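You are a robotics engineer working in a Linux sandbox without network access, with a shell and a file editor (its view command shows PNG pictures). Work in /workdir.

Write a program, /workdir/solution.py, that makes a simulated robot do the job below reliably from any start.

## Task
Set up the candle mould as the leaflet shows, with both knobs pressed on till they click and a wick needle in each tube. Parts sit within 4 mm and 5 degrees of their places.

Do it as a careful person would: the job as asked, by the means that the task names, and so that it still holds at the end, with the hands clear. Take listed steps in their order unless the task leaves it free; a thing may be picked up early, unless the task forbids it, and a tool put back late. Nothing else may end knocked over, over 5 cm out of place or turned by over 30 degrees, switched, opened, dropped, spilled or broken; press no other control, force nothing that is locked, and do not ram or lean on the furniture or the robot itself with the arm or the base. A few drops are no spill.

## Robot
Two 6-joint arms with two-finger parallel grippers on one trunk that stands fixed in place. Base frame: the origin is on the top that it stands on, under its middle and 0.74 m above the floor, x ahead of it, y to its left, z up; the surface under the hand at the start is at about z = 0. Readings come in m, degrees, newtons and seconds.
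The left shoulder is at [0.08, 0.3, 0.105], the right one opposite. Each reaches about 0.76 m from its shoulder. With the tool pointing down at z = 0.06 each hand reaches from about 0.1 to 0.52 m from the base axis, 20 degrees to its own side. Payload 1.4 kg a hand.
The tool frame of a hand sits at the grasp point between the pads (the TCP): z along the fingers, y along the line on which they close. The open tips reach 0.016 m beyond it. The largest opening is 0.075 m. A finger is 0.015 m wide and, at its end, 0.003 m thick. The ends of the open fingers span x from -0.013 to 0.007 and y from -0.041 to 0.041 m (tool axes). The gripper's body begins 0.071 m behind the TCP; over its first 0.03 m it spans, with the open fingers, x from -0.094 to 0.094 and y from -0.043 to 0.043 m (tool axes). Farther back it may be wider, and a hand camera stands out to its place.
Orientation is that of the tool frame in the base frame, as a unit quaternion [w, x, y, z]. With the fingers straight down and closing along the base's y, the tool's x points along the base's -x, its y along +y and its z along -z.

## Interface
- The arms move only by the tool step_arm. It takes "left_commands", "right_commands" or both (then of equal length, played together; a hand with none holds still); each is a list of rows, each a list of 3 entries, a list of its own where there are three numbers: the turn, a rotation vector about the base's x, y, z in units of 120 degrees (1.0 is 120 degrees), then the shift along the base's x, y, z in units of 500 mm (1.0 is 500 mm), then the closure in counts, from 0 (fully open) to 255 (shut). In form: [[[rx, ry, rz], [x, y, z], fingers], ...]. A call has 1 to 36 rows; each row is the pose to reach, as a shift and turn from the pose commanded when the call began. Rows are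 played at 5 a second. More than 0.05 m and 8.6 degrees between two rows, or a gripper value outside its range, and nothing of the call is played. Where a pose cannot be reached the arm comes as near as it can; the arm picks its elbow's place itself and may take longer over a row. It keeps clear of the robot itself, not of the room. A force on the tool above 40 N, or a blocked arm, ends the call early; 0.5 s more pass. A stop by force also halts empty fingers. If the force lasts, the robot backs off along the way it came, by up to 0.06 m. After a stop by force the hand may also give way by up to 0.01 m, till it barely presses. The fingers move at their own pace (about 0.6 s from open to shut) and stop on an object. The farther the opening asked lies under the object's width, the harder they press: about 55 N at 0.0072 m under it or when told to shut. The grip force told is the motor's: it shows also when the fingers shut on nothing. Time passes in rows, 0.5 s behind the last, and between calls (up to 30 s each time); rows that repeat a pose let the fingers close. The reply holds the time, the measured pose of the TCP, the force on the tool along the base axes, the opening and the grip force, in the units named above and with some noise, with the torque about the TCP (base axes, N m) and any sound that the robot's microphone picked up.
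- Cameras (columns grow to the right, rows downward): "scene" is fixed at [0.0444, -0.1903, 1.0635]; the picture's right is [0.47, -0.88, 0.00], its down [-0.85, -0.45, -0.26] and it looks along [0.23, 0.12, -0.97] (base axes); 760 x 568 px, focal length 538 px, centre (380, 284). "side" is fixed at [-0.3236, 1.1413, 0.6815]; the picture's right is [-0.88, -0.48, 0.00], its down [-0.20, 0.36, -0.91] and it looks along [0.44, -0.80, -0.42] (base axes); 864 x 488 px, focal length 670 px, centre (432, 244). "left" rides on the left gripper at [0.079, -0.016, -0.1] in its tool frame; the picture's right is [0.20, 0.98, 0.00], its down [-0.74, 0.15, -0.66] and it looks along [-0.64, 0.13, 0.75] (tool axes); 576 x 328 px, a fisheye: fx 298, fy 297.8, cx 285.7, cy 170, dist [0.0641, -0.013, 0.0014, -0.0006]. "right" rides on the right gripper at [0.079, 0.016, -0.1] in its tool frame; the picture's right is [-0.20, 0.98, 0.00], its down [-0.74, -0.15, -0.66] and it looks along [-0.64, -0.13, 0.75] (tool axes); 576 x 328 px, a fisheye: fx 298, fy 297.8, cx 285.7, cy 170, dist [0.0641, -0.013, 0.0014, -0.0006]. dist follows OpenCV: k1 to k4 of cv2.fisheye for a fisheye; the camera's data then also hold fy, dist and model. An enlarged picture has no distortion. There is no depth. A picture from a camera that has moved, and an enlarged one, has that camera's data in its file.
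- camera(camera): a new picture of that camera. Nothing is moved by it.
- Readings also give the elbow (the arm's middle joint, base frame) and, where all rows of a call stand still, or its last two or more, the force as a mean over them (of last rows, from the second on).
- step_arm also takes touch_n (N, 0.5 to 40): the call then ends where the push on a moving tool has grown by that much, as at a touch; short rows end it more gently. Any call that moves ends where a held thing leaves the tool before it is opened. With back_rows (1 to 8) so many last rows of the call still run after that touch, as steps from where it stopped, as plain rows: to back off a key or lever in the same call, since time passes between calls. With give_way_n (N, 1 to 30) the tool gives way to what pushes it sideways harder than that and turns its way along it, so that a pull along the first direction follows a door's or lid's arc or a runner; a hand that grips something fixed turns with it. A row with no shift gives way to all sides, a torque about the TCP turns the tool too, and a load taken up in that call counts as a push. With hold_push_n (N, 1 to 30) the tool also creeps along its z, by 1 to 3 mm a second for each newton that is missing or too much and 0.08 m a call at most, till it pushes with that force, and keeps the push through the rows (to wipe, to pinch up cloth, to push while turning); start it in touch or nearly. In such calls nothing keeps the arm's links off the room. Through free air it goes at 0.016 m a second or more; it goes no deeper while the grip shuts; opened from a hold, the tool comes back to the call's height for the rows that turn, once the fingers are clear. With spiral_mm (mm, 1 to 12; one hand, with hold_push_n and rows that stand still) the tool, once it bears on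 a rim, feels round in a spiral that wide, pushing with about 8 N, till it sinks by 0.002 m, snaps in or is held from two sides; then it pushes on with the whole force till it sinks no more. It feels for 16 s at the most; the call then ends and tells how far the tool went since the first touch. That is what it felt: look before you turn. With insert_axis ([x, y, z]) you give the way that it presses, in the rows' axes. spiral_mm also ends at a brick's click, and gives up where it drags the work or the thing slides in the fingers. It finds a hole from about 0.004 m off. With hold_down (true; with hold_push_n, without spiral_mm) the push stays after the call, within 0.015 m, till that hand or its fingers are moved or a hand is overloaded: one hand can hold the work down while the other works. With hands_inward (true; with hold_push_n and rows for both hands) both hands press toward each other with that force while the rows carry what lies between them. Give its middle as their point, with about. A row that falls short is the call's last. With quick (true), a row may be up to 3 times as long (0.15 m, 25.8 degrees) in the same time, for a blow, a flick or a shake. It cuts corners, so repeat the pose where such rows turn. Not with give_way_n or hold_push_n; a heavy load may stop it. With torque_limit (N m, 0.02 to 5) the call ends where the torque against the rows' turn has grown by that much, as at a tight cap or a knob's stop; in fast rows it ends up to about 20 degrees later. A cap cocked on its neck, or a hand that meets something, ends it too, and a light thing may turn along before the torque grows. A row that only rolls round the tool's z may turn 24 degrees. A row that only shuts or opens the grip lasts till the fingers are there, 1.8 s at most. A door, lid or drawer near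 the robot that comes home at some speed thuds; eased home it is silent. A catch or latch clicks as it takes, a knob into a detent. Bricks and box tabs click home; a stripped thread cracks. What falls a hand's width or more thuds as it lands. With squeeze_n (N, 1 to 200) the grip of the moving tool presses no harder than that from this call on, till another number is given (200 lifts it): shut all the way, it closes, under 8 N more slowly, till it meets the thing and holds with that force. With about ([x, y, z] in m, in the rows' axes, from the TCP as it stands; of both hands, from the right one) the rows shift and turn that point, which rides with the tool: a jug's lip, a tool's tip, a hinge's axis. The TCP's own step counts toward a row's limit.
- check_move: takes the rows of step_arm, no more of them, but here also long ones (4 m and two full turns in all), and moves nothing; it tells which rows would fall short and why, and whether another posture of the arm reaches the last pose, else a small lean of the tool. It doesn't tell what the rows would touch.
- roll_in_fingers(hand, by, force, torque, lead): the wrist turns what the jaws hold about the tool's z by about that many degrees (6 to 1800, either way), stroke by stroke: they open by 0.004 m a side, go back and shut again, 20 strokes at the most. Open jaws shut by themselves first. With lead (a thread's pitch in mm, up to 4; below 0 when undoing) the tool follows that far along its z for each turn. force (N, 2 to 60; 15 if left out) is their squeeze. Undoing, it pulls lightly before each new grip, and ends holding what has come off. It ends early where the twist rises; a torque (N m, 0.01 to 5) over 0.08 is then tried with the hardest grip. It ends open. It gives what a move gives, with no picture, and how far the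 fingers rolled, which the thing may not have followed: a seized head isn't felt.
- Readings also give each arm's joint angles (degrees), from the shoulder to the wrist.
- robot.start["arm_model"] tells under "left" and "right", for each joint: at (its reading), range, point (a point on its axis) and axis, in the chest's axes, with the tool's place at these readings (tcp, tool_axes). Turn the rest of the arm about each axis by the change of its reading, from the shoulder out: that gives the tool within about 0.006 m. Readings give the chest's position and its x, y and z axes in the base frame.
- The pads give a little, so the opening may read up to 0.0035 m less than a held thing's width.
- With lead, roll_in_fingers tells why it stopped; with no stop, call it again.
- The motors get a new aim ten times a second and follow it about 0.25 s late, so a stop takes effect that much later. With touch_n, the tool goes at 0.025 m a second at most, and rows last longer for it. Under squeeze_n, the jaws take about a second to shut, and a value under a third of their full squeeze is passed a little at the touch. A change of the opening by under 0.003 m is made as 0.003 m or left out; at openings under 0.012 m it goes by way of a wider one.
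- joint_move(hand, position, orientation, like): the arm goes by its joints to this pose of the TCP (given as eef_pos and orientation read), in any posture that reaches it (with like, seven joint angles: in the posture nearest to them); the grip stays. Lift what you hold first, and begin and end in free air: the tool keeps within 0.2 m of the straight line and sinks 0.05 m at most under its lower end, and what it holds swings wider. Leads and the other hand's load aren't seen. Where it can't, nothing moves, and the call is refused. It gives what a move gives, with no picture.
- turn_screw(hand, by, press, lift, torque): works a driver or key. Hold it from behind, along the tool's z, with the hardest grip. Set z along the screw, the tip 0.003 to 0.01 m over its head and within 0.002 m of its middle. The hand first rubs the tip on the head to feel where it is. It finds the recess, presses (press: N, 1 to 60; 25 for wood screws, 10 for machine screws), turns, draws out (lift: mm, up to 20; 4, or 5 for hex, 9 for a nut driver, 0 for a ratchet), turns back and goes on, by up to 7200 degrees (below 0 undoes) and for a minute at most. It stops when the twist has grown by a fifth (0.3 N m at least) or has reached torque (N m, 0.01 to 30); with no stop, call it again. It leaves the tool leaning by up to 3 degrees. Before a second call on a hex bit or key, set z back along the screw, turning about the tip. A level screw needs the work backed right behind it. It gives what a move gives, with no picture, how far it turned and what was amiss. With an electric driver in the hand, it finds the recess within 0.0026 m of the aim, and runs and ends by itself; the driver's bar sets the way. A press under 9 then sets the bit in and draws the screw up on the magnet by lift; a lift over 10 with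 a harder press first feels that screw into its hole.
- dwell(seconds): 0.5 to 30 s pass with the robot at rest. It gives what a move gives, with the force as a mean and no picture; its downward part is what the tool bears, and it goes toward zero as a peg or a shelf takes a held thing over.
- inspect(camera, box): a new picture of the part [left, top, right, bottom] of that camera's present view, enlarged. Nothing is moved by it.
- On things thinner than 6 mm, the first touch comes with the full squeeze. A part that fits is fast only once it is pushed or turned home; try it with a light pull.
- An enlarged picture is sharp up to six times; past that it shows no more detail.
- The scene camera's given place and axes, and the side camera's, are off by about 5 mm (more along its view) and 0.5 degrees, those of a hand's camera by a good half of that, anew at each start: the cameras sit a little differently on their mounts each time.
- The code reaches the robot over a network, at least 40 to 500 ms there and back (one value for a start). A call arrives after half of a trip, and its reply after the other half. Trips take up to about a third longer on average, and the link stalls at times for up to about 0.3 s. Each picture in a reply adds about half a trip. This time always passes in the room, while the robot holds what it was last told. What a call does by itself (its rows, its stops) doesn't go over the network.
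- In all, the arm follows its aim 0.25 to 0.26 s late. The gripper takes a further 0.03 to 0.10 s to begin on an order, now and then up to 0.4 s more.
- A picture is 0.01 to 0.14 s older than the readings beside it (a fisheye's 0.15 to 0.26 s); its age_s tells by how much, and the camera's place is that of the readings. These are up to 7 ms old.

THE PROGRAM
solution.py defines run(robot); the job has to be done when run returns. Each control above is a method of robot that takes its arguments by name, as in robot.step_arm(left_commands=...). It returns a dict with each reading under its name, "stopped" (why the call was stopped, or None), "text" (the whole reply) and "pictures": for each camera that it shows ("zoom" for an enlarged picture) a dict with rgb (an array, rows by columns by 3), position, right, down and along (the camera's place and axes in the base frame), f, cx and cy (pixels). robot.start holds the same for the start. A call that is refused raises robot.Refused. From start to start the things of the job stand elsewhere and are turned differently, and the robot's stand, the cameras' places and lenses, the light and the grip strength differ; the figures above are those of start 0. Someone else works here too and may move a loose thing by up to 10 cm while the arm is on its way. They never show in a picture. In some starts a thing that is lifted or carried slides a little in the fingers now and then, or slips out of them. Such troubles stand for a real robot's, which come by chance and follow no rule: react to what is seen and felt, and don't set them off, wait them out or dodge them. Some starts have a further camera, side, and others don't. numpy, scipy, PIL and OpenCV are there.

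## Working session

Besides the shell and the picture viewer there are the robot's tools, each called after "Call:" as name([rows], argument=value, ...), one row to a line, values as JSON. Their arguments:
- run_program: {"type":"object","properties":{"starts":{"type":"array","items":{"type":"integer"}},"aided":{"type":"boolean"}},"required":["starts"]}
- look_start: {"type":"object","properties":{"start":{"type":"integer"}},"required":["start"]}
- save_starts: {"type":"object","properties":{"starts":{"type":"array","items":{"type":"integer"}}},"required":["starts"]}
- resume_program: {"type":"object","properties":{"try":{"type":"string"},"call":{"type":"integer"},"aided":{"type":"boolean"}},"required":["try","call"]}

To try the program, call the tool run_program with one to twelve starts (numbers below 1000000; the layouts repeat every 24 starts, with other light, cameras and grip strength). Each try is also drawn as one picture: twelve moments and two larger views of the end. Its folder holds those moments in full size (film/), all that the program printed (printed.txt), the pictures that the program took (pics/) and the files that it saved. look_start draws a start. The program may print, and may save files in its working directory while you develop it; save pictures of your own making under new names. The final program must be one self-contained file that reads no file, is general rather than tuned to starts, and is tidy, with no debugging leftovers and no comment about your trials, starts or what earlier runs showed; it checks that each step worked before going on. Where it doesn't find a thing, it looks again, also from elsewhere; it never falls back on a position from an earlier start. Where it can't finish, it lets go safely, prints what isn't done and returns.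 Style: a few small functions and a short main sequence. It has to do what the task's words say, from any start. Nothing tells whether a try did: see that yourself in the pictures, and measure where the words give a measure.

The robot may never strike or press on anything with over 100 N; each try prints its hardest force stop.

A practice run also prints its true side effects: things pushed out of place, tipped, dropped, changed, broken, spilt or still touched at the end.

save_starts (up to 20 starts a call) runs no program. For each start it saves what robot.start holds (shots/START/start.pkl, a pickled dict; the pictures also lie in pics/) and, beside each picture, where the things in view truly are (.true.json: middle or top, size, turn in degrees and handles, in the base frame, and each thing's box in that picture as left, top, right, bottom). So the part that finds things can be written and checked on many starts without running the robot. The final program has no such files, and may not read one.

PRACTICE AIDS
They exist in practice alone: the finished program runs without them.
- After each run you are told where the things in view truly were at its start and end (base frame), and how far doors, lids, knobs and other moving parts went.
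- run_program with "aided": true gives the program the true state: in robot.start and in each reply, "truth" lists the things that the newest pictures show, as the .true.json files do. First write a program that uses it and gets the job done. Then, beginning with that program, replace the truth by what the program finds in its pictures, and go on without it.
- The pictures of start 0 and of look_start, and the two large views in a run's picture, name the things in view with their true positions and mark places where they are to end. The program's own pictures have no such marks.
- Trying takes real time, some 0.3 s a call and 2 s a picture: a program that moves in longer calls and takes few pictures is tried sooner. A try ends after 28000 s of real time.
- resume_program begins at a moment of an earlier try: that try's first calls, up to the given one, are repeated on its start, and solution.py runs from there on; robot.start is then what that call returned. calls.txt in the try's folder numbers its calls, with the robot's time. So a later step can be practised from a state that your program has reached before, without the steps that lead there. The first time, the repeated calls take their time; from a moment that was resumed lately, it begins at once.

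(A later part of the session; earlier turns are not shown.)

```bash
cd /workdir && ls -la && ls src runs && cat src/a_geometry.py
```

```text
total 175232
drwxr-xr-x  7 agent agent      4096 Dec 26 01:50 .
drwxr-xr-x 22 root  root       4096 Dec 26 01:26 ..
-rw-r--r--  1 agent agent      5457 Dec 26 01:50 ba.py
-rw-r--r--  1 agent agent 179318290 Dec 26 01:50 calib.pkl
-rw-r--r--  1 agent agent       244 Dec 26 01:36 cam3.pkl
-rw-r--r--  1 agent agent      3703 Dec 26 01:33 core0.py
-rw-r--r--  1 agent agent      1528 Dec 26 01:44 dev.py
-rw-r--r--  1 agent agent      2701 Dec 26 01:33 exp1.py
-rw-r--r--  1 agent agent      1489 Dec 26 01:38 exp2.py
-rw-r--r--  1 agent agent      3076 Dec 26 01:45 exp3.py
-rw-r--r--  1 agent agent      1065 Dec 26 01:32 kin0.py
-rw-r--r--  1 agent agent       708 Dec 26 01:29 mont.py
drwxr-xr-x  2 agent agent      4096 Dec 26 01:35 pics
drwxr-xr-x 10 agent agent      4096 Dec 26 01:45 runs
drwxr-xr-x 26 agent agent      4096 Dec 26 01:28 shots
-rw-r--r--  1 agent agent     31519 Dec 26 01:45 solution.py
drwxr-xr-x  2 agent agent      4096 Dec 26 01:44 src
drwxr-xr-x  3 agent agent      4096 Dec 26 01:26 start0
-rw-r--r--  1 agent agent      1341 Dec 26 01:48 t.py
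-rw-r--r--  1 agent agent      1250 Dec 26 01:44 t2.py
-rw-r--r--  1 agent agent       564 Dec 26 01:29 truth.py
runs:
003_start0
004_start0
005_start20
005_start3
006_start3
007_start15
007_start20
007_start3

src:
a_geometry.py
b_vision.py
c_kinematics.py
"""Sets up the candle mould: rack plate, two knobs, four tubes, four wick needles.

Lengths are in mm and poses are 4 x 4 matrices in the base frame. Each thing is a list of boxes and
cones; these shapes are fitted to the edges in the pictures and are the obstacles for the planner.
"""
import cv2
import numpy as np
from scipy.spatial.transform import Rotation

X, Y, Z = np.eye(3)


# ---------------------------------------------------------------- poses

def pose(place=(0, 0, 0), axes=np.eye(3)):
    place, axes = np.asarray(place, float), np.asarray(axes, float)
    result = np.zeros(np.broadcast_shapes(place.shape[:-1], axes.shape[:-2]) + (4, 4))
    result[..., :3, :3], result[..., :3, 3], result[..., 3, 3] = axes, place, 1
    return result


def shift(x=0, y=0, z=0):
    return pose(np.stack(np.broadcast_arrays(x, y, z), -1))


def turn(axis, degrees):
    angle = np.radians(degrees)
    i, j = (axis + 1) % 3, (axis + 2) % 3
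    result = np.tile(np.eye(4), np.shape(angle) + (1, 1))
    result[..., i, i] = result[..., j, j] = np.cos(angle)
    result[..., j, i], result[..., i, j] = np.sin(angle), -np.sin(angle)
    return result


def inverse(frame):
    axes = np.swapaxes(frame[..., :3, :3], -1, -2)
    return pose(-(axes @ frame[..., :3, 3:])[..., 0], axes)


def apply(frame, points):
    return np.asarray(points, float) @ np.swapaxes(frame[..., :3, :3], -1, -2) + (
        frame[..., :3, 3] if np.ndim(points) == 1 else frame[..., None, :3, 3])


def length(vectors):
    return np.linalg.norm(vectors, axis=-1)


def unit(vectors):
    return vectors / (length(vectors)[..., None] + 1e-12)


def twisted(frame, twist, pivot):
    """The frame, turned about the pivot by twist[3:] (radians) and shifted by twist[:3]."""
    spin = Rotation.from_rotvec(twist[3:]).as_matrix()
    return pose(pivot + twist[:3] - spin @ pivot, spin) @ frame


def twist_between(start, end):
    spin = Rotation.from_matrix(end[:3, :3] @ start[:3, :3].T).as_rotvec()
    return np.r_[end[:3, 3] - start[:3, 3], spin]


def along(direction, place):
    """A pose whose z is the direction, with its y level."""
    z = unit(np.asarray(direction, float))
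    y = unit(np.cross(Z, z)) if abs(z[2]) < 0.99999 else Y
    return pose(place, np.c_[np.cross(y, z), y, z])


# ---------------------------------------------------------------- shapes

TABLE, WOOD, PALE, GREEN, BLACK, HOLE, BORE, RED, BLUE, WHITE, CORK, STEEL, UNKNOWN = range(13)
COLOURS = np.array([[108, 95, 85], [175, 115, 68], [235, 190, 130], [55, 64, 58], [42, 40, 40], [22, 18, 15],
                    [70, 50, 35], [170, 45, 42], [60, 92, 180], [220, 215, 200], [170, 120, 75],
                    [135, 130, 122], [50, 50, 55]], float)


# a finger in the tool's axes, as (z, least x, most x, thickness)
FINGER = [(-72, -96, 10, 27), (-58, -92, 10, 24), (-45, -62, 9, 16), (-28, -42, 8, 10), (-8, -25, 7, 6), (16, -6, 5, 3)]


def loft(sections, colour, round_=False):
    """Solids that join the given level sections: (z, middle x, middle y, half width in x, half width in y)."""
    return [np.r_[low, high, round_, colour] for low, high in zip(sections, sections[1:]) if high[0] > low[0]]


def box(x, y, z0, z1, half_x, half_y, colour):
    return loft([(z, x, y, half_x, half_y) for z in (z0, z1)], colour)


def lathe(profile, colour, x=0, y=0):
    """Cones round an upright axis, through the given (height, radius) pairs."""
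    return loft([(z, x, y, radius, radius) for z, radius in profile], colour, True)


def discs(places, z, radius, colour):
    return [row for x, y in places for row in lathe([(z - 0.2, radius), (z + 0.2, radius)], colour, x, y)]


def tube_shape(radius):
    return (lathe([(0, 3), (30, radius - 0.4), (118, radius - 0.4)], STEEL)
            + discs([(0, 0)], 118, radius - 3, HOLE))


def needle_shape(radius, colour):
    return (lathe([(0, 0.8), (5, 2), (75, 2)], WHITE)
            + lathe([(75, radius - 8), (79, radius - 4.5), (84, radius - 4.5)], CORK)
            + lathe([(84, radius), (88, radius), (88, 7.5), (104, 7.5), (108, 5.5)], colour))


def finger_shape(gap, colour, sections=FINGER):
    return [row for side in (-1, 1) for row in loft(
        [(z, (back + front) / 2, side * (gap + thick) / 2, (front - back) / 2, thick / 2)
         for z, back, front, thick in sections], colour)]


PEG_Y, THICK_Y, SLIM_Y = 108, 24, 69.5
POST_TOP, PEG_TOP, PLATE_TOP, TUBE_FOOT = 74, 99, 86, 8
HOLDER = box(0, 0, 0, 8, 58, 72, GREEN) + box(0, 0, 8, 50, 58, 58, GREEN)
SHAPES = {
    'base': box(0, 0, 0, 9, 38, 144, WOOD) + box(0, 0, 9, 20, 30, 126, WOOD)
    + discs([(0, y) for y in (-SLIM_Y, -THICK_Y, THICK_Y, SLIM_Y)], 20, 7, HOLE)
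    + [row for y in (-PEG_Y, PEG_Y) for row in box(0, y, 20, POST_TOP, 21.5, 10.5, WOOD)
       + lathe([(POST_TOP, 3.6), (PEG_TOP - 4, 3.6), (PEG_TOP, 2.3)], PALE, 0, y)],
    'tube holder': HOLDER + discs([(32, -32), (32, 32)], 50, 17, HOLE) + discs([(-32, -32), (-32, 32)], 50, 13.5, HOLE),
    'needle holder': HOLDER + discs([(x, y) for x in (-32, 32) for y in (-32, 32)], 50, 3.3, HOLE),
    'plate rest': box(0, -46, 0, 12, 33, 6, GREEN) + box(0, 46, 0, 12, 33, 6, GREEN) + box(0, 0, 0, 5, 7, 40, GREEN),
    'leaflet': loft([(0, 0, 0, 96, 210), (265, 0, 0, 1, 210)], WHITE),
    'plate': box(0, 0, 0, 12, 24, 125, PALE) + discs([(0, -PEG_Y), (0, PEG_Y)], 12, 4.7, BORE)
    + discs([(0, -THICK_Y), (0, THICK_Y)], 12, 16.5, BORE) + discs([(0, -SLIM_Y), (0, SLIM_Y)], 12, 13, BORE),
    'knob': lathe([(0, 8.5), (14, 8.5), (14, 13), (25, 13), (30, 8.7)], BLACK),
    'thick tube': tube_shape(15.5),
    'slim tube': tube_shape(12),
    'red needle': needle_shape(16.5, RED),
    'blue needle': needle_shape(13, BLUE),
}
CORNERS = np.array([[-1, -1], [1, -1], [1, 1], [-1, 1]])


class Thing:
    """A shape at a pose."""

    def __init__(self, name, frame, shape=None):
        self.name, self.frame = name, frame
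        self.shape = np.array(SHAPES[name] if shape is None else shape, float)
        self.low, self.high = self.shape[:, :5], self.shape[:, 5:10]
        self.round, self.colour = self.shape[:, 10] > 0, self.shape[:, 11].astype(int)
        self.slope = (self.high - self.low) / (self.high - self.low)[:, :1]
        ends = np.vstack([self.low, self.high])
        self.least = np.r_[(ends[:, 1:3] - ends[:, 3:]).min(0), ends[:, 0].min()]
        self.most = np.r_[(ends[:, 1:3] + ends[:, 3:]).max(0), ends[:, 0].max()]

    def at(self, frame):
        return Thing(self.name, frame, self.shape)

    @property
    def middle(self):
        return apply(self.frame, (self.least + self.most) / 2)

    @property
    def axis(self):
        return self.frame[:3, 2]

    def distance(self, points, beyond=1e3):
        """Signed distance of the points from the surface; only a lower bound where it is over beyond."""
        local = apply(inverse(self.frame), points)
        result = np.maximum(self.least - local, local - self.most).max(-1)
        near, solid = result < beyond, self.high[:, 0] - self.low[:, 0] > 0.5
        low, high, slope, round_ = self.low[solid], self.high[solid], self.slope[solid], self.round[solid]
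        x, y, z = local[near].T[..., None]
        rise = np.clip(z, low[:, 0], high[:, 0]) - low[:, 0]
        mid_x, mid_y, half_x, half_y = (low[:, k] + slope[:, k] * rise for k in range(1, 5))
        dx, dy = abs(x - mid_x), abs(y - mid_y)
        gaps = ((np.where(round_, np.hypot(dx, dy), dx) - half_x) / np.hypot(1, slope[:, 3]),
                np.where(round_, -1e3, dy - half_y), np.maximum(low[:, 0] - z, z - high[:, 0]))
        outside = np.sqrt(sum(np.maximum(gap, 0) ** 2 for gap in gaps))
        result[near] = (outside + np.minimum(np.maximum(np.maximum(*gaps[:2]), gaps[2]), 0)).min(-1)
        return result

    def hit(self, eye, rays):
        """For each ray: the distance to the thing, the colour there and the upward part of the normal."""
        start, way = apply(inverse(self.frame), eye), rays @ self.frame[:3, :3] + 1e-9
        level = self.low + self.slope * (start[2] - self.low[:, :1])
        offset, ones = start[:2] - level[:, 1:3], np.ones((len(level), 1))
        normals = np.array([sign * ones * Z for sign in (-1, 1)] + [
            sign * np.eye(3)[k] - (sign * self.slope[:, 1 + k] + self.slope[:, 3 + k])[:, None] * Z
            for k in (0, 1) for sign in (-1, 1)])
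        room = np.array([start[2] - self.low[:, 0], self.high[:, 0] - start[2]]
                        + [level[:, 3 + k] - sign * offset[:, k] for k in (0, 1) for sign in (-1, 1)])
        rate = way @ normals.transpose(0, 2, 1)
        cuts = room[:, None] / rate
        growth, radius = way[:, 2:] * self.slope[:, 3], level[:, 3]
        qa = (way[:, :2] ** 2).sum(1)[:, None] - growth ** 2 + 1e-12
        qb = way[:, :2] @ offset.T - radius * growth
        root = qb * qb - qa * ((offset ** 2).sum(1) - radius ** 2)
        enter, leave = ((-qb + sign * np.sqrt(np.maximum(root, 0))) / qa for sign in (-1, 1))
        enter = np.where(~self.round | ((qa < 0) & (growth < 0)), -1e9, np.where(root < 0, 1e9, enter))
        leave = np.where(~self.round | ((qa < 0) & (growth > 0)), 1e9, leave)
        entries = np.r_[np.where(rate < 0, cuts, -1e9), enter[None]]
        near, face = entries.max(0), entries.argmax(0)
        near[(near > np.minimum(np.where(rate > 0, cuts, 1e9).min(0), leave)) | (near < 0)] = 1e6
        rows, first = np.arange(len(rays)), near.argmin(1)
        near, face = near[rows, first], face[rows, first]
        outward = np.c_[unit(offset[first] + way[:, :2] * near[:, None]), -self.slope[first, 3]]
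        normal = unit(np.where(face[:, None] == 6, outward, normals[face % 6, first]))
        return near, self.colour[first], normal @ self.frame[2, :3]

    def outline(self, eye, spacing):
        """Points on the thing's edges and silhouettes as seen from the eye, and their tangents."""
        eye, lines, rings = apply(inverse(self.frame), eye), [], set()
        for low, high, slope, round_ in zip(self.low, self.high, self.slope, self.round):
            sides = CORNERS
            if round_:
                rings |= {tuple(high), tuple(low if high[0] - low[0] > 0.5 else high)}
                away = eye[:2] - low[1:3]
                ratio = (low[3] + slope[3] * (eye[2] - low[0])) / (length(away) + 1e-9)
                if abs(ratio) >= 1 or high[0] - low[0] < 2:
                    continue
                angle = np.arctan2(away[1], away[0]) + np.array([-1, 1]) * np.arccos(ratio)
                sides = np.c_[np.cos(angle), np.sin(angle)]
            foot, top = (np.c_[end[1:3] + sides * end[3:], np.full(len(sides), end[0])] for end in (low, high))
            lines += zip(foot, top)
            if not round_:
                lines += [*zip(foot, np.roll(foot, 1, 0)), *zip(top, np.roll(top, 1, 0))]
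        points, tangents = [], []
        for start, end in lines:
            count = max(int(length(end - start) / spacing), 1)
            points.append(start + np.outer((np.arange(count) + 0.5) / count, end - start))
            tangents.append(np.tile(unit(end - start), (count, 1)))
        for z, x, y, radius, _ in sorted(rings):
            angle = np.linspace(0, 2 * np.pi, int(8 * radius / spacing) + 6, endpoint=False)
            points.append(np.c_[x + radius * np.cos(angle), y + radius * np.sin(angle), z + 0 * angle])
            tangents.append(np.c_[-np.sin(angle), np.cos(angle), 0 * angle])
        return apply(self.frame, np.vstack(points)), np.vstack(tangents) @ self.frame[:3, :3].T

    def balls(self):
        """Middles and radii of balls that roughly fill the shape, in its own axes."""
        balls = []
        for low, high in zip(self.low, self.high):
            if high[0] - low[0] > 0.5:
                radius = min(low[3] + high[3], low[4] + high[4], max(high[0] - low[0], 6)) / 2
                count = int(np.ceil((high[0] - low[0]) / max(1.5 * radius, 5)))
                for z, x, y, half_x, half_y in low + np.outer((np.arange(count) + 0.5) / count, high - low):
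                    size = min(half_x, half_y, radius * 1.3)
                    across = [np.linspace(size - half, half - size, int(np.ceil((half - size) / max(size, 3))) + 1)
                              for half in (half_x, half_y)]
                    spots = np.array([(dx, dy) for dx in across[0] for dy in across[1]])
                    if high[3] == high[4]:
                        spots *= np.minimum((half_x - size) / (length(spots) + 1e-9), 1)[:, None]
                    balls += [(x + dx, y + dy, z, size) for dx, dy in spots]
        return np.array(balls)


def cast(things, eye, rays):
    """Distance, colour, shade and index of the first thing on each ray; the table's index is -1."""
    near = np.where(rays[:, 2] < -1e-5, -eye[2] / np.minimum(rays[:, 2], -1e-5), 1e5)
    colour, upward, which = np.full(len(rays), TABLE), np.ones(len(rays)), np.full(len(rays), -1)
    for index, thing in enumerate(things):
        rows = np.flatnonzero(length(np.cross(rays, thing.middle - eye)) < length(thing.most - thing.least) / 2)
        if len(rows):
            distance, own, normal = thing.hit(eye, rays[rows])
            first = distance < np.minimum(near[rows], 1e5)
            rows = rows[first]
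            near[rows], colour[rows], upward[rows], which[rows] = distance[first], own[first], normal[first], index
    return near, colour, 0.72 + 0.28 * upward, which
```

```bash
cd /workdir && cat src/b_vision.py && cat src/c_kinematics.py
```

```text
# ---------------------------------------------------------------- fitting shapes to pictures

class View:
    """An undistorted picture and the pose of its camera."""

    def __init__(self, picture):
        self.rgb, self.f = picture['rgb'], picture['f']
        self.centre = np.array([picture['cx'], picture['cy']]) - 0.5
        self.size = np.array(self.rgb.shape[1::-1])
        axes = np.array([picture[name] for name in ('right', 'down', 'along')]).T
        self.frame = pose(1000 * np.asarray(picture['position']), Rotation.from_matrix(axes).as_matrix())
        self.tone = np.log(self.rgb.astype(np.float32) + 25)
        self.cache = {}

    @property
    def eye(self):
        return self.frame[:3, 3]

    def project(self, points):
        local = apply(inverse(self.frame), points)
        return self.centre + self.f * local[..., :2] / np.maximum(local[..., 2:], 1)

    def rays(self, pixels):
        return unit(np.c_[(pixels - self.centre) / self.f, np.ones(len(pixels))]) @ self.frame[:3, :3].T

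    def shows(self, pixels, border=4):
        return ((pixels > border) & (pixels < self.size - 1 - border)).all(-1)

    def slopes(self, blur):
        """The picture's gradients along its columns and rows, as the height of the step that they stand for."""
        if blur not in self.cache:
            soft = cv2.GaussianBlur(self.tone, (0, 0), blur)
            self.cache[blur] = [cv2.Sobel(soft, -1, *order, scale=np.hypot(blur, 1) * 2.5 / 8)
                                for order in ((1, 0), (0, 1))]
        return self.cache[blur]


def sample(image, pixels):
    return cv2.remap(image, pixels.astype(np.float32), None, cv2.INTER_LINEAR)


class Edges:
    """The edges of some things that a view should show, each with the change of colour across it."""

    def __init__(self, view, things, others, spacing):
        outlines = [thing.outline(view.eye, spacing) for thing in things]
        points, tangents = (np.vstack(part) for part in zip(*outlines))
        pixels = view.project(points)
        inside = view.shows(pixels) & ((points - view.eye) @ view.frame[:3, 2] > 25)
        points, tangents, pixels = points[inside], tangents[inside], pixels[inside]
        normals = unit(view.project(points + 0.1 * tangents) - pixels) @ [[0, 1], [-1, 0]]
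        depth = length(points - view.eye)
        step = normals * np.maximum(1.2, 0.45 * view.f / depth)[:, None]
        rays = view.rays(np.vstack([pixels - step, pixels + step]))
        near, colour, shade, which = (part.reshape(2, -1) for part in cast(things + others, view.eye, rays))
        contrast = np.diff(np.log(COLOURS[colour] * shade[..., None] + 25), axis=0)[0]
        shiny = (colour == STEEL).any(0) & (colour != HOLE).all(0)
        clear = np.where(shiny, (colour[0] != colour[1]) | (abs(near[0] - near[1]) > 15), length(contrast) > 0.15)
        own = (which >= 0) & (which < len(things))
        keep = clear & (near.min(0) > depth - np.where(own.all(0), 5, 7)) & own.any(0) & (colour != UNKNOWN).all(0)
        self.view, self.points, self.normals = view, points[keep], normals[keep].astype(np.float32)
        self.contrast, self.shiny = unit(contrast[keep]).astype(np.float32), shiny[keep]
        self.weight = np.where(shiny, 1, np.clip(length(contrast) / 0.6, 0.3, 1))[keep]

    def strength(self, pixels, blur):
        """How well the picture shows each edge at these pixels (trials by edges)."""
        across = sum(sample(slope, pixels) * self.normals[:, axis, None]
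                     for axis, slope in enumerate(self.view.slopes(blur)))
        return np.where(self.shiny, length(across), (across * self.contrast).sum(-1))

    def motion(self, twists, pivot):
        """How each of the twists moves the edges in the picture."""
        moves = twists[:, None, :3] + np.cross(twists[:, None, 3:], self.points - pivot)
        return (self.view.project(self.points + moves * 0.01) - self.view.project(self.points)) / 0.01


def rough_search(edges, freedom, pivot, trials):
    """The mix of the freedom's twists that lays the edges best on the picture, by annealed sampling."""
    random = np.random.default_rng(0)
    pixels, motion = edges.view.project(edges.points), edges.motion(freedom, pivot)
    sway = np.sqrt((motion ** 2).sum(-1).mean(-1))
    tries = random.normal(size=(trials, len(freedom))) * 1.2
    tries[0] = 0
    for blur in [size for size in (8, 5, 3, 2) if size < length(sway) / 2] + [1.2, 1.2]:
        moved = pixels + np.tensordot(tries, motion, 1)
        strength = edges.strength(moved, blur)
        score = strength / (abs(strength) + 0.25) @ edges.weight / edges.weight.sum() - 0.004 * (tries ** 2).sum(1)
        best = tries[np.argsort(-score)[:24]]
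        spread = np.minimum(blur / (sway + 1e-9), 1) * random.choice([0.25, 0.6], (600, 1))
        tries = np.vstack([best, best[np.arange(600) ** 2 * 24 // 600 ** 2] + random.normal(size=spread.shape) * spread])
    return best[0]


def nearest_edges(edges, pixels, reach):
    """For each edge, the offset along its normal of the best step in the picture, and that step's height."""
    offsets = np.arange(-reach - 1, reach + 1.1, 0.5)
    strength = edges.strength(pixels + offsets[:, None, None] * edges.normals, 0.9)
    before, middle, after = strength[:-2], strength[1:-1], strength[2:]
    peaks = np.where((middle > before) & (middle >= after), np.maximum(middle, 0), 0)
    nearness = np.exp(-0.5 * (offsets[1:-1, None] / reach) ** 2)
    best = (peaks / (peaks + 0.3) * nearness).argmax(0), np.arange(len(pixels))
    bend = np.minimum(before[best] - 2 * middle[best] + after[best], -1e-6)
    return offsets[1:-1][best[0]] + np.clip(0.25 * (before[best] - after[best]) / bend, -0.3, 0.3), peaks[best]


class Fit:
    """Moves some things together, by a mix of the freedom's twists, till their edges lie on the view's.

    motion is the move found, quality the share of edges that the picture bears out, seen the length of edge
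    in view, and information the inverse covariance of the mix as the picture alone gives it.
    """

    def __init__(self, view, things, others, freedom, pivot, spacing=3, trials=2000):
        self.mix, self.information = np.zeros(len(freedom)), np.zeros((len(freedom),) * 2)
        self.motion, self.quality, self.seen = np.eye(4), 0, 0
        for stage, reaches in enumerate(([], [5, 3], [3, 2, 2, 1.5])):
            placed = [thing.at(self.motion @ thing.frame) for thing in things]
            self.edges = edges = Edges(view, placed, others, spacing * (1.6 if stage == 0 else 1))
            if len(edges.points) < 8:
                return
            if stage == 0 and trials:
                self.mix = rough_search(edges, freedom, pivot, trials)
            start, pixels = self.mix, view.project(edges.points)
            motion = edges.motion(freedom, apply(self.motion, pivot))
            jacobian = (motion * edges.normals).sum(-1).T
            for reach in reaches:
                offset, height = nearest_edges(edges, pixels + np.tensordot(self.mix - start, motion, 1), reach)
                weight = edges.weight * height / (height + 0.15) / (1 + (2.5 * offset / reach) ** 2) ** 2
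                self.information = jacobian.T * weight @ jacobian
                self.mix = self.mix + np.linalg.solve(self.information + np.eye(len(freedom)),
                                                      jacobian.T * weight @ offset - self.mix)
            self.motion = twisted(np.eye(4), self.mix @ freedom, pivot)
        self.found = (abs(offset) < 1.3) & (height > 0.1)
        self.quality, self.seen = np.average(self.found, weights=edges.weight), edges.weight.sum() * spacing


def freedom(place, degrees, axes=np.eye(3)):
    """Twists as large as the expected errors of a pose: shifts along the axes and turns about them."""
    sizes = np.r_[np.broadcast_to(place, 3), np.radians(np.broadcast_to(degrees, 3))]
    return (np.kron(np.eye(2), axes.T) * sizes[:, None])[sizes > 0]


# ---------------------------------------------------------------- the arms' build

SIDES = {'left': -1, 'right': 1}
JOINT_RANGE = np.array([[-148, -88, 2, -88, 2, -118], [173, 118, 175, 88, 178, 118]])
JOINT_AXES, JOINT_ZERO = (2, 1, 1, 1, 2, 0), np.array([0, 0, 90, 0, 90, 0])
LINKS = np.array([[20, 0, 0], [0, 0, 264], [245, 0, 60], [74, 0, 0], [0, 0, 0], [166.3, 0, -44]])
CARRY, PARK = np.array([0, 0, 85, 55, 90, 0]), np.array([-88, -5, 85, 60, 90, 0])


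def shoulder(side):
    return np.array([60, -300 * side, 105])


def joint_signs(side):
    return np.array([side, 1, 1, 1, -side, side])


def links(side, joints):
    """The poses of the six links, each at its joint, and last the pose of the tool."""
    angles = (joints - JOINT_ZERO) * joint_signs(side)
    frame, frames = pose(shoulder(side)), []
    for k, axis in enumerate(JOINT_AXES):
        frames.append(frame @ turn(axis, angles[..., k]))
        frame = frames[-1] @ pose(LINKS[k])
    return frames + [frame @ turn(1, 90)]


def joints_for(side, tool):
    """The joint angles that give the tool's pose, and how many degrees they keep from their ends."""
    last = tool @ turn(1, -90)
    wrist = apply(last, -LINKS[5]) - shoulder(side)
    yaw = np.degrees(np.arctan2(wrist[..., 1], wrist[..., 0]))
    axes = turn(2, -yaw) @ last
    pitch = (np.arctan2(-axes[..., 2, 0], axes[..., 0, 0]) + 2) % (2 * np.pi) - 2
    sway, roll = np.arcsin(np.clip(axes[..., 1, 0], -1, 1)), np.arctan2(-axes[..., 1, 2], axes[..., 1, 1])
    out = length(wrist[..., :2]) - LINKS[0, 0] - LINKS[3, 0] * np.cos(pitch)
    up = wrist[..., 2] + LINKS[3, 0] * np.sin(pitch)
    upper, fore = length(LINKS[1:3])
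    bend = np.arccos(np.clip((out ** 2 + up ** 2 - upper ** 2 - fore ** 2) / (2 * upper * fore), -1, 1))
    lean = np.arctan2(out, up) - np.arctan2(fore * np.sin(bend), upper + fore * np.cos(bend))
    elbow = bend - np.arctan2(LINKS[2, 0], LINKS[2, 2])
    joints = np.degrees(np.stack([np.radians(yaw), lean, elbow, pitch - lean - elbow, sway, roll], -1))
    joints = joints * joint_signs(side) + JOINT_ZERO
    return joints, np.minimum(joint_margin(joints), np.degrees(bend) - 20)


def joint_margin(joints):
    return (np.minimum(joints - JOINT_RANGE[0], JOINT_RANGE[1] - joints) - [0, 0, 0, 0, 12, 0]).min(-1)


def hand_shape(side):
    """The gripper behind the fingers, with its camera, in the tool's axes."""
    return (box(-32, 0, -96, -72, 52, 50, UNKNOWN) + box(-80, 0, -122, -96, 15, 17, UNKNOWN)
            + lathe([(-166, 31), (-96, 31)], UNKNOWN, -44, 0))


def hand_balls(side, gap):
    camera = [(x, 16 * side * (x + 15) / 100, -126 + (x + 15) / 8, 7) for x in range(-5, 70, 12)]
    body = [(x, y, -84, 15) for x in (-68, -42, -16, 8) for y in (-37, -12, 12, 37)]
    wrist = [(-44, 0, z, 32) for z in (-110, -135)] + [(-80, 0, -108, 19), (88, 16 * side, -113, 21)]
    return np.vstack([Thing('fingers', np.eye(4), finger_shape(gap, UNKNOWN)).balls(), camera, body, wrist])


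LINK_BALLS = [(1, np.array([(0, 0, z, 46) for z in (130, 195, 264)])),
              (2, np.array([(x, 0, 60, 42) for x in (20, 75, 130, 185, 245)])),
              (3, np.array([(20, 0, 10, 42), (74, 0, 25, 38), (74, 0, -15, 34), (30, 0, 45, 30)]))]


def stand_things():
    """The robot's fixed parts: the camera pole and the feet of the arms."""
    pole = lathe([(0, 52), (100, 52)], UNKNOWN) + loft([(100, 0, 0, 28, 28), (600, -100, 0, 28, 28)], UNKNOWN)
    feet = [row for y in (-300, 300) for row in box(60, y, 0, 6, 38, 102, UNKNOWN)
            + lathe([(6, 52), (135, 52)], UNKNOWN, 62, y)]
    return [Thing('pole', np.eye(4), pole), Thing('feet', np.eye(4), feet)]


def arm_things(side, joints, gap):
    """An arm as things that hide what is behind them and are in the way."""
    frames = links(side, joints)
    upright = turn(1, 90)
    return [Thing('arm', frames[1], box(0, 0, -35, 300, 42, 50, UNKNOWN)),
            Thing('arm', frames[2], box(125, 0, 0, 95, 155, 44, UNKNOWN)),
            Thing('arm', frames[3] @ upright, box(-12, 0, -35, 110, 55, 42, UNKNOWN)),
            Thing('arm', frames[6], hand_shape(side) + finger_shape(gap, UNKNOWN)
                  + box(45, 12 * side, -135, -95, 62, 20, UNKNOWN))]


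def clearance(things, frames, balls, beyond=30, table=True):
    """For each frame, the least distance of its balls from the things and the table."""
    points = apply(frames, balls[:, :3])
    least = (points[..., 2] - balls[:, 3]).min(-1) if table else np.full(points.shape[:-2], 1e3)
    for thing in things:
        least = np.minimum(least, (thing.distance(points, beyond + balls[:, 3].max()) - balls[:, 3]).min(-1))
    return least


def arm_clearance(side, joints, things, balls, beyond=30):
    """For each posture, the least distance of the arm and the tool's balls from the things and the upper arm."""
    frames = links(side, joints)
    own = apply(inverse(frames[1]) @ frames[6], balls[:, :3])
    least = (length(own - np.clip(own[..., 2:], 0, LINKS[1, 2]) * Z) - balls[:, 3] - 40).min(-1)
    for link, spots in LINK_BALLS + [(6, balls)]:
        least = np.minimum(least, clearance(things, frames[link], spots, beyond))
    return least


def steps_between(side, start, end, most=30):
    """Postures from one to the other, such that the tool goes at most so many mm and 7 degrees a step."""
    tool = links(side, np.linspace(start, end, 13))[6]
    spin = Rotation.from_matrix(tool[1:, :3, :3] @ tool[:-1, :3, :3].transpose(0, 2, 1)).magnitude()
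    pace = max(length(np.diff(tool[:, :3, 3], axis=0)).max() / most, np.degrees(spin.max()) / 7)
    return np.linspace(start, end, int(12 * pace) + 2)[1:]


def route(side, start, goal, things, balls, room=25):
    """Postures that lead from start to goal and keep clear of the things, or None."""
    random = np.random.default_rng(0)
    ends = arm_clearance(side, np.array([start, goal]), things, balls)
    known = {}

    def free(one, other):
        key = (*one, *other)
        if key not in known:
            path = steps_between(side, one, other, 20)
            tool = links(side, np.vstack([path, start, goal]))[6][:, :3, 3]
            needed = np.minimum(room, (ends - 2 + 0.15 * length(tool[:-2, None] - tool[-2:])).min(1))
            known[key] = (arm_clearance(side, path, things, balls) >= needed).all()
        return known[key]

    def raised(joints):
        share = random.uniform(0, 1, (40, 1)) * [0, 1, 1, 1, 0, 0]
        tries = joints + share * (CARRY - joints) + random.normal(size=(40, 6)) * [8, 12, 14, 12, 6, 6]
        return [joints] + list(tries[(joint_margin(tries) > 3) & (tries[:, 2] > 40)])

    options = [[start, one, other, goal] for one in raised(start) for other in raised(goal)]
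    for corners in sorted(options, key=lambda way: length(np.diff(way, axis=0) * [1, 1, 1, 0.6, 0.5, 0.3]).sum()):
        legs = [(one, other) for one, other in zip(corners, corners[1:]) if (one != other).any()]
        if all(free(*leg) for leg in legs[:1] + legs[:0:-1]):
            return np.vstack([start] + [steps_between(side, *leg) for leg in legs])
    return None
```

```bash
cd /workdir && cat dev.py exp3.py ba.py truth.py mont.py
```

```text
import glob,pickle,sys,time,json
import numpy as np,cv2
from PIL import Image
from mont import mont
np.set_printoptions(precision=2,suppress=True,linewidth=200)
def load(g,upto='z'):
    for f in sorted(glob.glob('/workdir/src/[a-%s]_*.py'%upto)): exec(compile(open(f).read(),f,'exec'),g)
def draw(view,edges=None,found=None,scale=1,img=None):
    im=cv2.resize(view.rgb,None,fx=scale,fy=scale,interpolation=cv2.INTER_CUBIC) if img is None else img
    if edges is not None:
        for k,p in enumerate(view.project(edges.points)):
            c=(0,255,0) if found is None or found[k] else (255,0,255)
            cv2.circle(im,tuple(np.round(((p+0.5)*scale-0.5)*16).astype(int).tolist()),14,c,-1,cv2.LINE_AA,4)
    return im
KIND={'rack plate':'plate','black knob':'knob','thick mould tube':'thick tube','slim mould tube':'slim tube','red wick needle':'red needle','blue wick needle':'blue needle'}
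def true_things(g,T):
    out=[]
    for t in T:
        if t['name'] not in KIND: continue
        n=KIND[t['name']];c=np.array(t['centre'])*1000
        F=g['turn'](2,t['yaw']+90) if n=='plate' else g['turn'](2,t['yaw'])@g['turn'](0,t['tilt'])
        out.append(g['Thing'](n,g['shift'](*c)@F@g['shift'](0,0,-t['size'][2]*500)))
    return out
def true_fix(g,T):
    sl=np.mean([t['centre'] for t in T if t['name'].startswith('slim')],0)*1000;R=g['shift'](sl[0]+21,sl[1]-260,0);Th=g['Thing'];sh=g['shift']
    return [Th('base',R),Th('tube holder',R@sh(11,260)),Th('needle holder',R@sh(49,-261)),Th('plate rest',R@sh(-101))]

import pickle
KIND={'rack plate':'plate','black knob':'knob','thick mould tube':'thick tube','slim mould tube':'slim tube','red wick needle':'red needle','blue wick needle':'blue needle'}
def world_of(T):
    sl=np.mean([t['centre'] for t in T if t['name'].startswith('slim')],0)*1000;R=shift(sl[0]+21,sl[1]-260,0)
    out=[Thing('base',R),Thing('tube holder',R@shift(11,260)),Thing('needle holder',R@shift(49,-261)),Thing('plate rest',R@shift(-101))]
    for t in T:
        c=np.array(t['centre'])*1000
        if t['name'] not in KIND: out.append(Thing('leaflet',shift(c[0],c[1])@turn(2,t['yaw']+90)));continue
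        n=KIND[t['name']]
        F=turn(2,t['yaw']+90) if n=='plate' else turn(2,t['yaw'])@turn(0,t['tilt'])
        out.append(Thing(n,shift(*c)@F@shift(0,0,-t['size'][2]*500)))
    return out
class A:
    def __init__(s,robot,h):
        s.r=robot;s.h=h;s.side=SIDES[h];s.read(robot.start);s.aim=links(s.side,s.q)[6];s.grip=0
    def read(s,r):
        s.q=np.delete(r[s.h+'_joint angles'],2).astype(float);o=r[s.h+'_orientation'];s.gap=r[s.h+'_finger_gap']*1000
        s.F=pose(np.array(r[s.h+'_eef_pos'])*1000,Rotation.from_quat(o[1:]+o[:1]).as_matrix())
    def play(s,P):
        for k in range(0,len(P),36):
            ch=P[k:k+36];tw=[twist_between(s.aim,p) for p in ch]
            r=s.r.step_arm(**{s.h+'_commands':[[list(t[3:]/np.radians(120)),list(t[:3]/500),s.grip] for t in tw]});s.read(r);s.aim=ch[-1]
            if r['stopped'] or 'reach' in r['text']: print('!!',r['stopped'],[l for l in r['text'].split('\n') if 'reach' in l])
    def go(s,q,W):
        path=route(s.side,joints_for(s.side,s.aim)[0],q,W,hand_balls(s.side,75),35)
        if path is None: return False
        s.play(list(links(s.side,np.vstack([path,q,q,q]))[6]));return True
def run(robot):
    T=robot.start['truth'];W=world_of(T)+stand_things();log=[]
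    AA={h:A(robot,h) for h in SIDES}
    for a in AA.values(): a.play([shift(0,0,20)@a.aim]);a.go(PARK,W)
    for cam in ('scene',):
        v=View(robot.camera(camera=cam)['pictures'][cam]);log.append(('scene',robot.camera(camera=cam)['pictures'][cam]))
    rng=np.random.default_rng(int(T[0]['centre'][0]*1000))
    for h,a in AA.items():
        Q=rng.uniform([-75,-35,35,-50,20,-112],[75,75,150,83,160,112],(60000,6));F=links(a.side,Q)[6]
        cam=apply(F,[79,16*a.side,-100]);ax=F[:,:3,:3]@unit(np.array([-0.35,-0.1*a.side,0.9]))
        d=W[0].middle-cam;ok=(length(d)>150)&(length(d)<340)&((unit(d)*ax).sum(1)>0.86)&(F[:,2,3]>50)&(F[:,2,2]<-0.3)
        Q=Q[ok][:600];Q=Q[arm_clearance(a.side,Q,W,hand_balls(a.side,75),50)>45];n=0;print(h,len(Q))
        for q in Q:
            if not a.go(q,W): continue
            for rep in range(3 if n%6==0 else 1):
                if rep: a.go(q+(-1)**rep*np.array([3,1,1,2,4,4]),W);a.go(q,W)
                a.read(robot.dwell(seconds=0.5))
                log.append((h,robot.inspect(camera=h,box=[75,0,500,270])['pictures']['zoom'],a.q,a.F,a.gap,q))
            n+=1
            if n==22: break
        a.go(PARK,W)
    pickle.dump((T,log),open('exp3.pkl','wb'))
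from dev import *;load(globals())
from scipy.spatial import cKDTree
import scipy.sparse as sp, scipy.sparse.linalg as spl
src=open('exp3.py').read();exec(src[:src.index('class A')])
D=dict(fz=9,fx=38,fy=144,sz=20,sx=30,sy=126,hr=7,ty=24,ly=69.5,py=108,pz=74,px=21.5,pw=10.5,gr=3.6,gz=99,gc=4,gt=2.3,
 Hz0=8,Hx=58,Hy0=72,Hz=50,Hw=58,Hx0=58,Tr=17,Sr=13.5,Nr=3.3,THx=11,THy=260,NHx=49,NHy=-261,Rx=-101,Ry=46,Rz=12,Rl=33,Rw=6,Rb=5,Rbw=7,
 Pr0=4.7,Pr1=16.5,Pr2=13,k0=8.5,kz=14,kz2=25,kt=8.7,kr=13,t0=3,tz=30,tw=0.4,tb=3,n0=0.8,nz=5,nr=2,c0=75,cr0=8,c1=79,cr1=4.5,d0=84,d1=88,hh=7.5,h1=104,ht=5.5)
def shapes(d):
    g=type('o',(),d);H=box(0,0,0,g.Hz0,g.Hx0,g.Hy0,GREEN)+box(0,0,g.Hz0,g.Hz,g.Hx,g.Hw,GREEN)
    def mv(rows,x,y):
        r=np.array(rows);r[:,[1,6]]+=x;r[:,[2,7]]+=y;return r
    tube=lambda R:lathe([(0,g.t0),(g.tz,R-g.tw),(118,R-g.tw)],STEEL)+discs([(0,0)],118,R-g.tb,HOLE)
    nd=lambda R,c:lathe([(0,g.n0),(g.nz,g.nr),(g.c0,g.nr)],WHITE)+lathe([(g.c0,R-g.cr0),(g.c1,R-g.cr1),(g.d0,R-g.cr1)],CORK)+lathe([(g.d0,R),(g.d1,R),(g.d1,g.hh),(g.h1,g.hh),(108,g.ht)],c)
    return {'base':box(0,0,0,g.fz,g.fx,g.fy,WOOD)+box(0,0,g.fz,g.sz,g.sx,g.sy,WOOD)+discs([(0,y) for y in(-g.ly,-g.ty,g.ty,g.ly)],g.sz,g.hr,HOLE)+[r for y in(-g.py,g.py) for r in box(0,y,g.sz,g.pz,g.px,g.pw,WOOD)+lathe([(g.pz,g.gr),(g.gz-g.gc,g.gr),(g.gz,g.gt)],PALE,0,y)],
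    'tube holder':mv(H+discs([(32,-32),(32,32)],g.Hz,g.Tr,HOLE)+discs([(-32,-32),(-32,32)],g.Hz,g.Sr,HOLE),g.THx-11,g.THy-260),
    'needle holder':mv(H+discs([(x,y) for x in(-32,32) for y in(-32,32)],g.Hz,g.Nr,HOLE),g.NHx-49,g.NHy+261),
    'plate rest':mv(box(0,-g.Ry,0,g.Rz,g.Rl,g.Rw,GREEN)+box(0,g.Ry,0,g.Rz,g.Rl,g.Rw,GREEN)+box(0,0,0,g.Rb,g.Rbw,g.Ry-g.Rw,GREEN),g.Rx+101,0),
    'plate':box(0,0,0,12,24,125,PALE)+discs([(0,-g.py),(0,g.py)],12,g.Pr0,BORE)+discs([(0,-g.ty),(0,g.ty)],12,g.Pr1,BORE)+discs([(0,-g.ly),(0,g.ly)],12,g.Pr2,BORE),
    'knob':lathe([(0,g.k0),(g.kz,g.k0),(g.kz,g.kr),(g.kz2,g.kr),(30,g.kt)],BLACK),'thick tube':tube(15.5),'slim tube':tube(12),'red needle':nd(16.5,RED),'blue needle':nd(13,BLUE),'leaflet':SHAPES['leaflet']}
Ws={};Vs=[]
for f in sorted(glob.glob('runs/007*/exp3.pkl')): Ws[f.split('/')[1][4:]]=world_of(pickle.load(open(f,'rb'))[0])
for k,o in enumerate(pickle.load(open('calib.pkl','rb'))):
    if k%2: continue
    v=View(o[7]);v.frame=o[4]@inverse(o[3])@v.frame;Vs.append((o[0].split('/')[1][4:],v,[Thing('hand',o[4],hand_shape(o[1])+finger_shape(75,UNKNOWN))],1.5))
for f in glob.glob('runs/005*/*.pkl'):
    s=f.split('/')[1][4:];log=pickle.load(open(f,'rb'))[2]
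    for cam in('scene','side'):
        v=View([l for l in log if l[:2]==('full',cam)][0][2]);ft=Fit(v,Ws[s][:4],Ws[s][4:],freedom(5,0.5),v.eye,3);M=inverse(ft.motion)
        for l in log:
            if l[:2]==('zoom',cam):
                v=View(l[2]);v.frame=M@v.frame;v.frame=inverse(Fit(v,Ws[s][:4],Ws[s][4:],freedom(2,0),v.eye,3,500).motion)@v.frame;Vs.append((s,v,[],1))
names=list(D);nd=len(D);obj=[(s,i) for s in Ws for i,t in enumerate(Ws[s]) if i>3 and t.name!='leaflet']
for s,i in obj:
    if Ws[s][i].name=='blue needle':
        c=Ws[s][i].middle;Ws[s][i].frame=twisted(pose(c-54*Z),np.array([0,0,0,0.035,-0.035,0]),c)
for it,reach in enumerate((6,5,4,3,3,2,2,2)):
    S=shapes(D);Sp=[shapes({**D,n:D[n]+0.02}) for n in names];N=nd+6*len(obj)+6*len(Vs);H=np.zeros((N,N));b=np.zeros(N);tot=0;good=0
    for vi,(s,v,hand,spc) in enumerate(Vs):
        W=[Thing(t.name,t.frame,S[t.name]) for t in Ws[s]]
        for i,t in enumerate(W):
            if t.name=='leaflet' or not v.shows(v.project(t.middle),-250) or length(t.middle-v.eye)>(400 if hand else 3000): continue
            E=Edges(v,[t],W[:i]+W[i+1:]+hand,spc*1.3)
            if len(E.points)<5: continue
            px=v.project(E.points);off,h=nearest_edges(E,px,reach);w=E.weight*h/(h+.15)/(1+(2.5*off/reach)**2)**2
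            tot+=len(off);good+=((abs(off)<1)&(h>.1)).sum()
            cols=[];J=[]
            P0=t.outline(v.eye,spc*1.3)[0];idx=cKDTree(P0).query(E.points)[1]
            for k in range(nd):
                if not np.array_equal(Sp[k][t.name],S[t.name]):
                    P1=Thing(t.name,t.frame,Sp[k][t.name]).outline(v.eye,spc*1.3)[0]
                    if len(P1)!=len(P0): continue
                    j=((v.project(P1[idx])-px)*E.normals).sum(1)/0.02;J.append(np.where(abs(j)<20,j,0));cols.append(k)
            J+=list(-(E.motion(freedom(1,1),v.eye)*E.normals).sum(-1));cols+=list(nd+6*len(obj)+6*vi+np.arange(6))
            if i>3: J+=list((E.motion(freedom(1,1),t.middle)*E.normals).sum(-1));cols+=list(nd+6*obj.index((s,i))+np.arange(6))
            J=np.array(J);H[np.ix_(cols,cols)]+=J*w@J.T;b[cols]+=J*w@off
        v.cache={}
    damp=np.r_[np.full(nd,3.),np.full(6*len(obj),1.),np.concatenate([[.3]*6 if h else [3]*3+[100]*3 for _,_,h,_ in Vs])]
    for n in('THx','THy','py','Hz'): damp[names.index(n)]=1e7 if n[0]!='T' or n=='THx' else 3
    x=np.linalg.solve(H+np.diag(damp),b);u=np.r_[1,1,1,np.radians([1,1,1])]
    for k,n in enumerate(names): D[n]+=x[k]
    for k,(s,i) in enumerate(obj): t=Ws[s][i];t.frame=twisted(t.frame,x[nd+6*k:][:6]*u,t.middle)
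    for k,(s,v,hand,_) in enumerate(Vs):
        M=twisted(np.eye(4),x[nd+6*len(obj)+6*k:][:6]*u,v.eye);v.frame=M@v.frame
        for h in hand: h.frame=M@h.frame
    print(it,good/tot,flush=True)
print({n:round(float(D[n]),1) for n in D})
for s in list(Ws)[-1:]:
    for t in Ws[s][4:]: print(t.name,t.frame[:3,3],t.axis)
import json,glob,numpy as np
def truth(s):
    T=[]
    for f in sorted(glob.glob(f'shots/{s}/pics/*.true.json')):
        for t in json.load(open(f))['things']:
            if not any(u['name']==t['name'] and u['centre']==t['centre'] for u in T): T.append(t)
    return sorted(T,key=lambda t:t['name'])
if __name__=='__main__':
  for s in range(24):
    T=truth(s)
    o=f'{s}: '
    for t in T:
        n=t['name'].split()[0][:3]
        c=t['centre']
        o+=f"{n}({c[0]*1000:.0f},{c[1]*1000:.0f},{c[2]*1000:.0f} y{t['yaw']:.0f} t{t['tilt']}) "
    print(o)
import sys,pickle,numpy as np,cv2
from PIL import Image
def mont(ims,cols,out,labels=None):
    h=max(i.shape[0] for i in ims);w=max(i.shape[1] for i in ims)
    rows=(len(ims)+cols-1)//cols
    M=np.zeros((rows*h,cols*w,3),np.uint8)
    for k,i in enumerate(ims):
        i=np.ascontiguousarray(i)
        if labels: cv2.putText(i,str(labels[k]),(5,22),0,0.7,(255,255,0),2)
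        M[k//cols*h:k//cols*h+i.shape[0],k%cols*w:k%cols*w+i.shape[1]]=i
    Image.fromarray(M).save(out)
if __name__=='__main__':
    for b in range(0,24,4):
        ims=[pickle.load(open(f'shots/{s}/start.pkl','rb'))['pictures']['scene']['rgb'].copy() for s in range(b,b+4)]
        mont(ims,2,f'pics/m{b}.png',list(range(b,b+4)))
```

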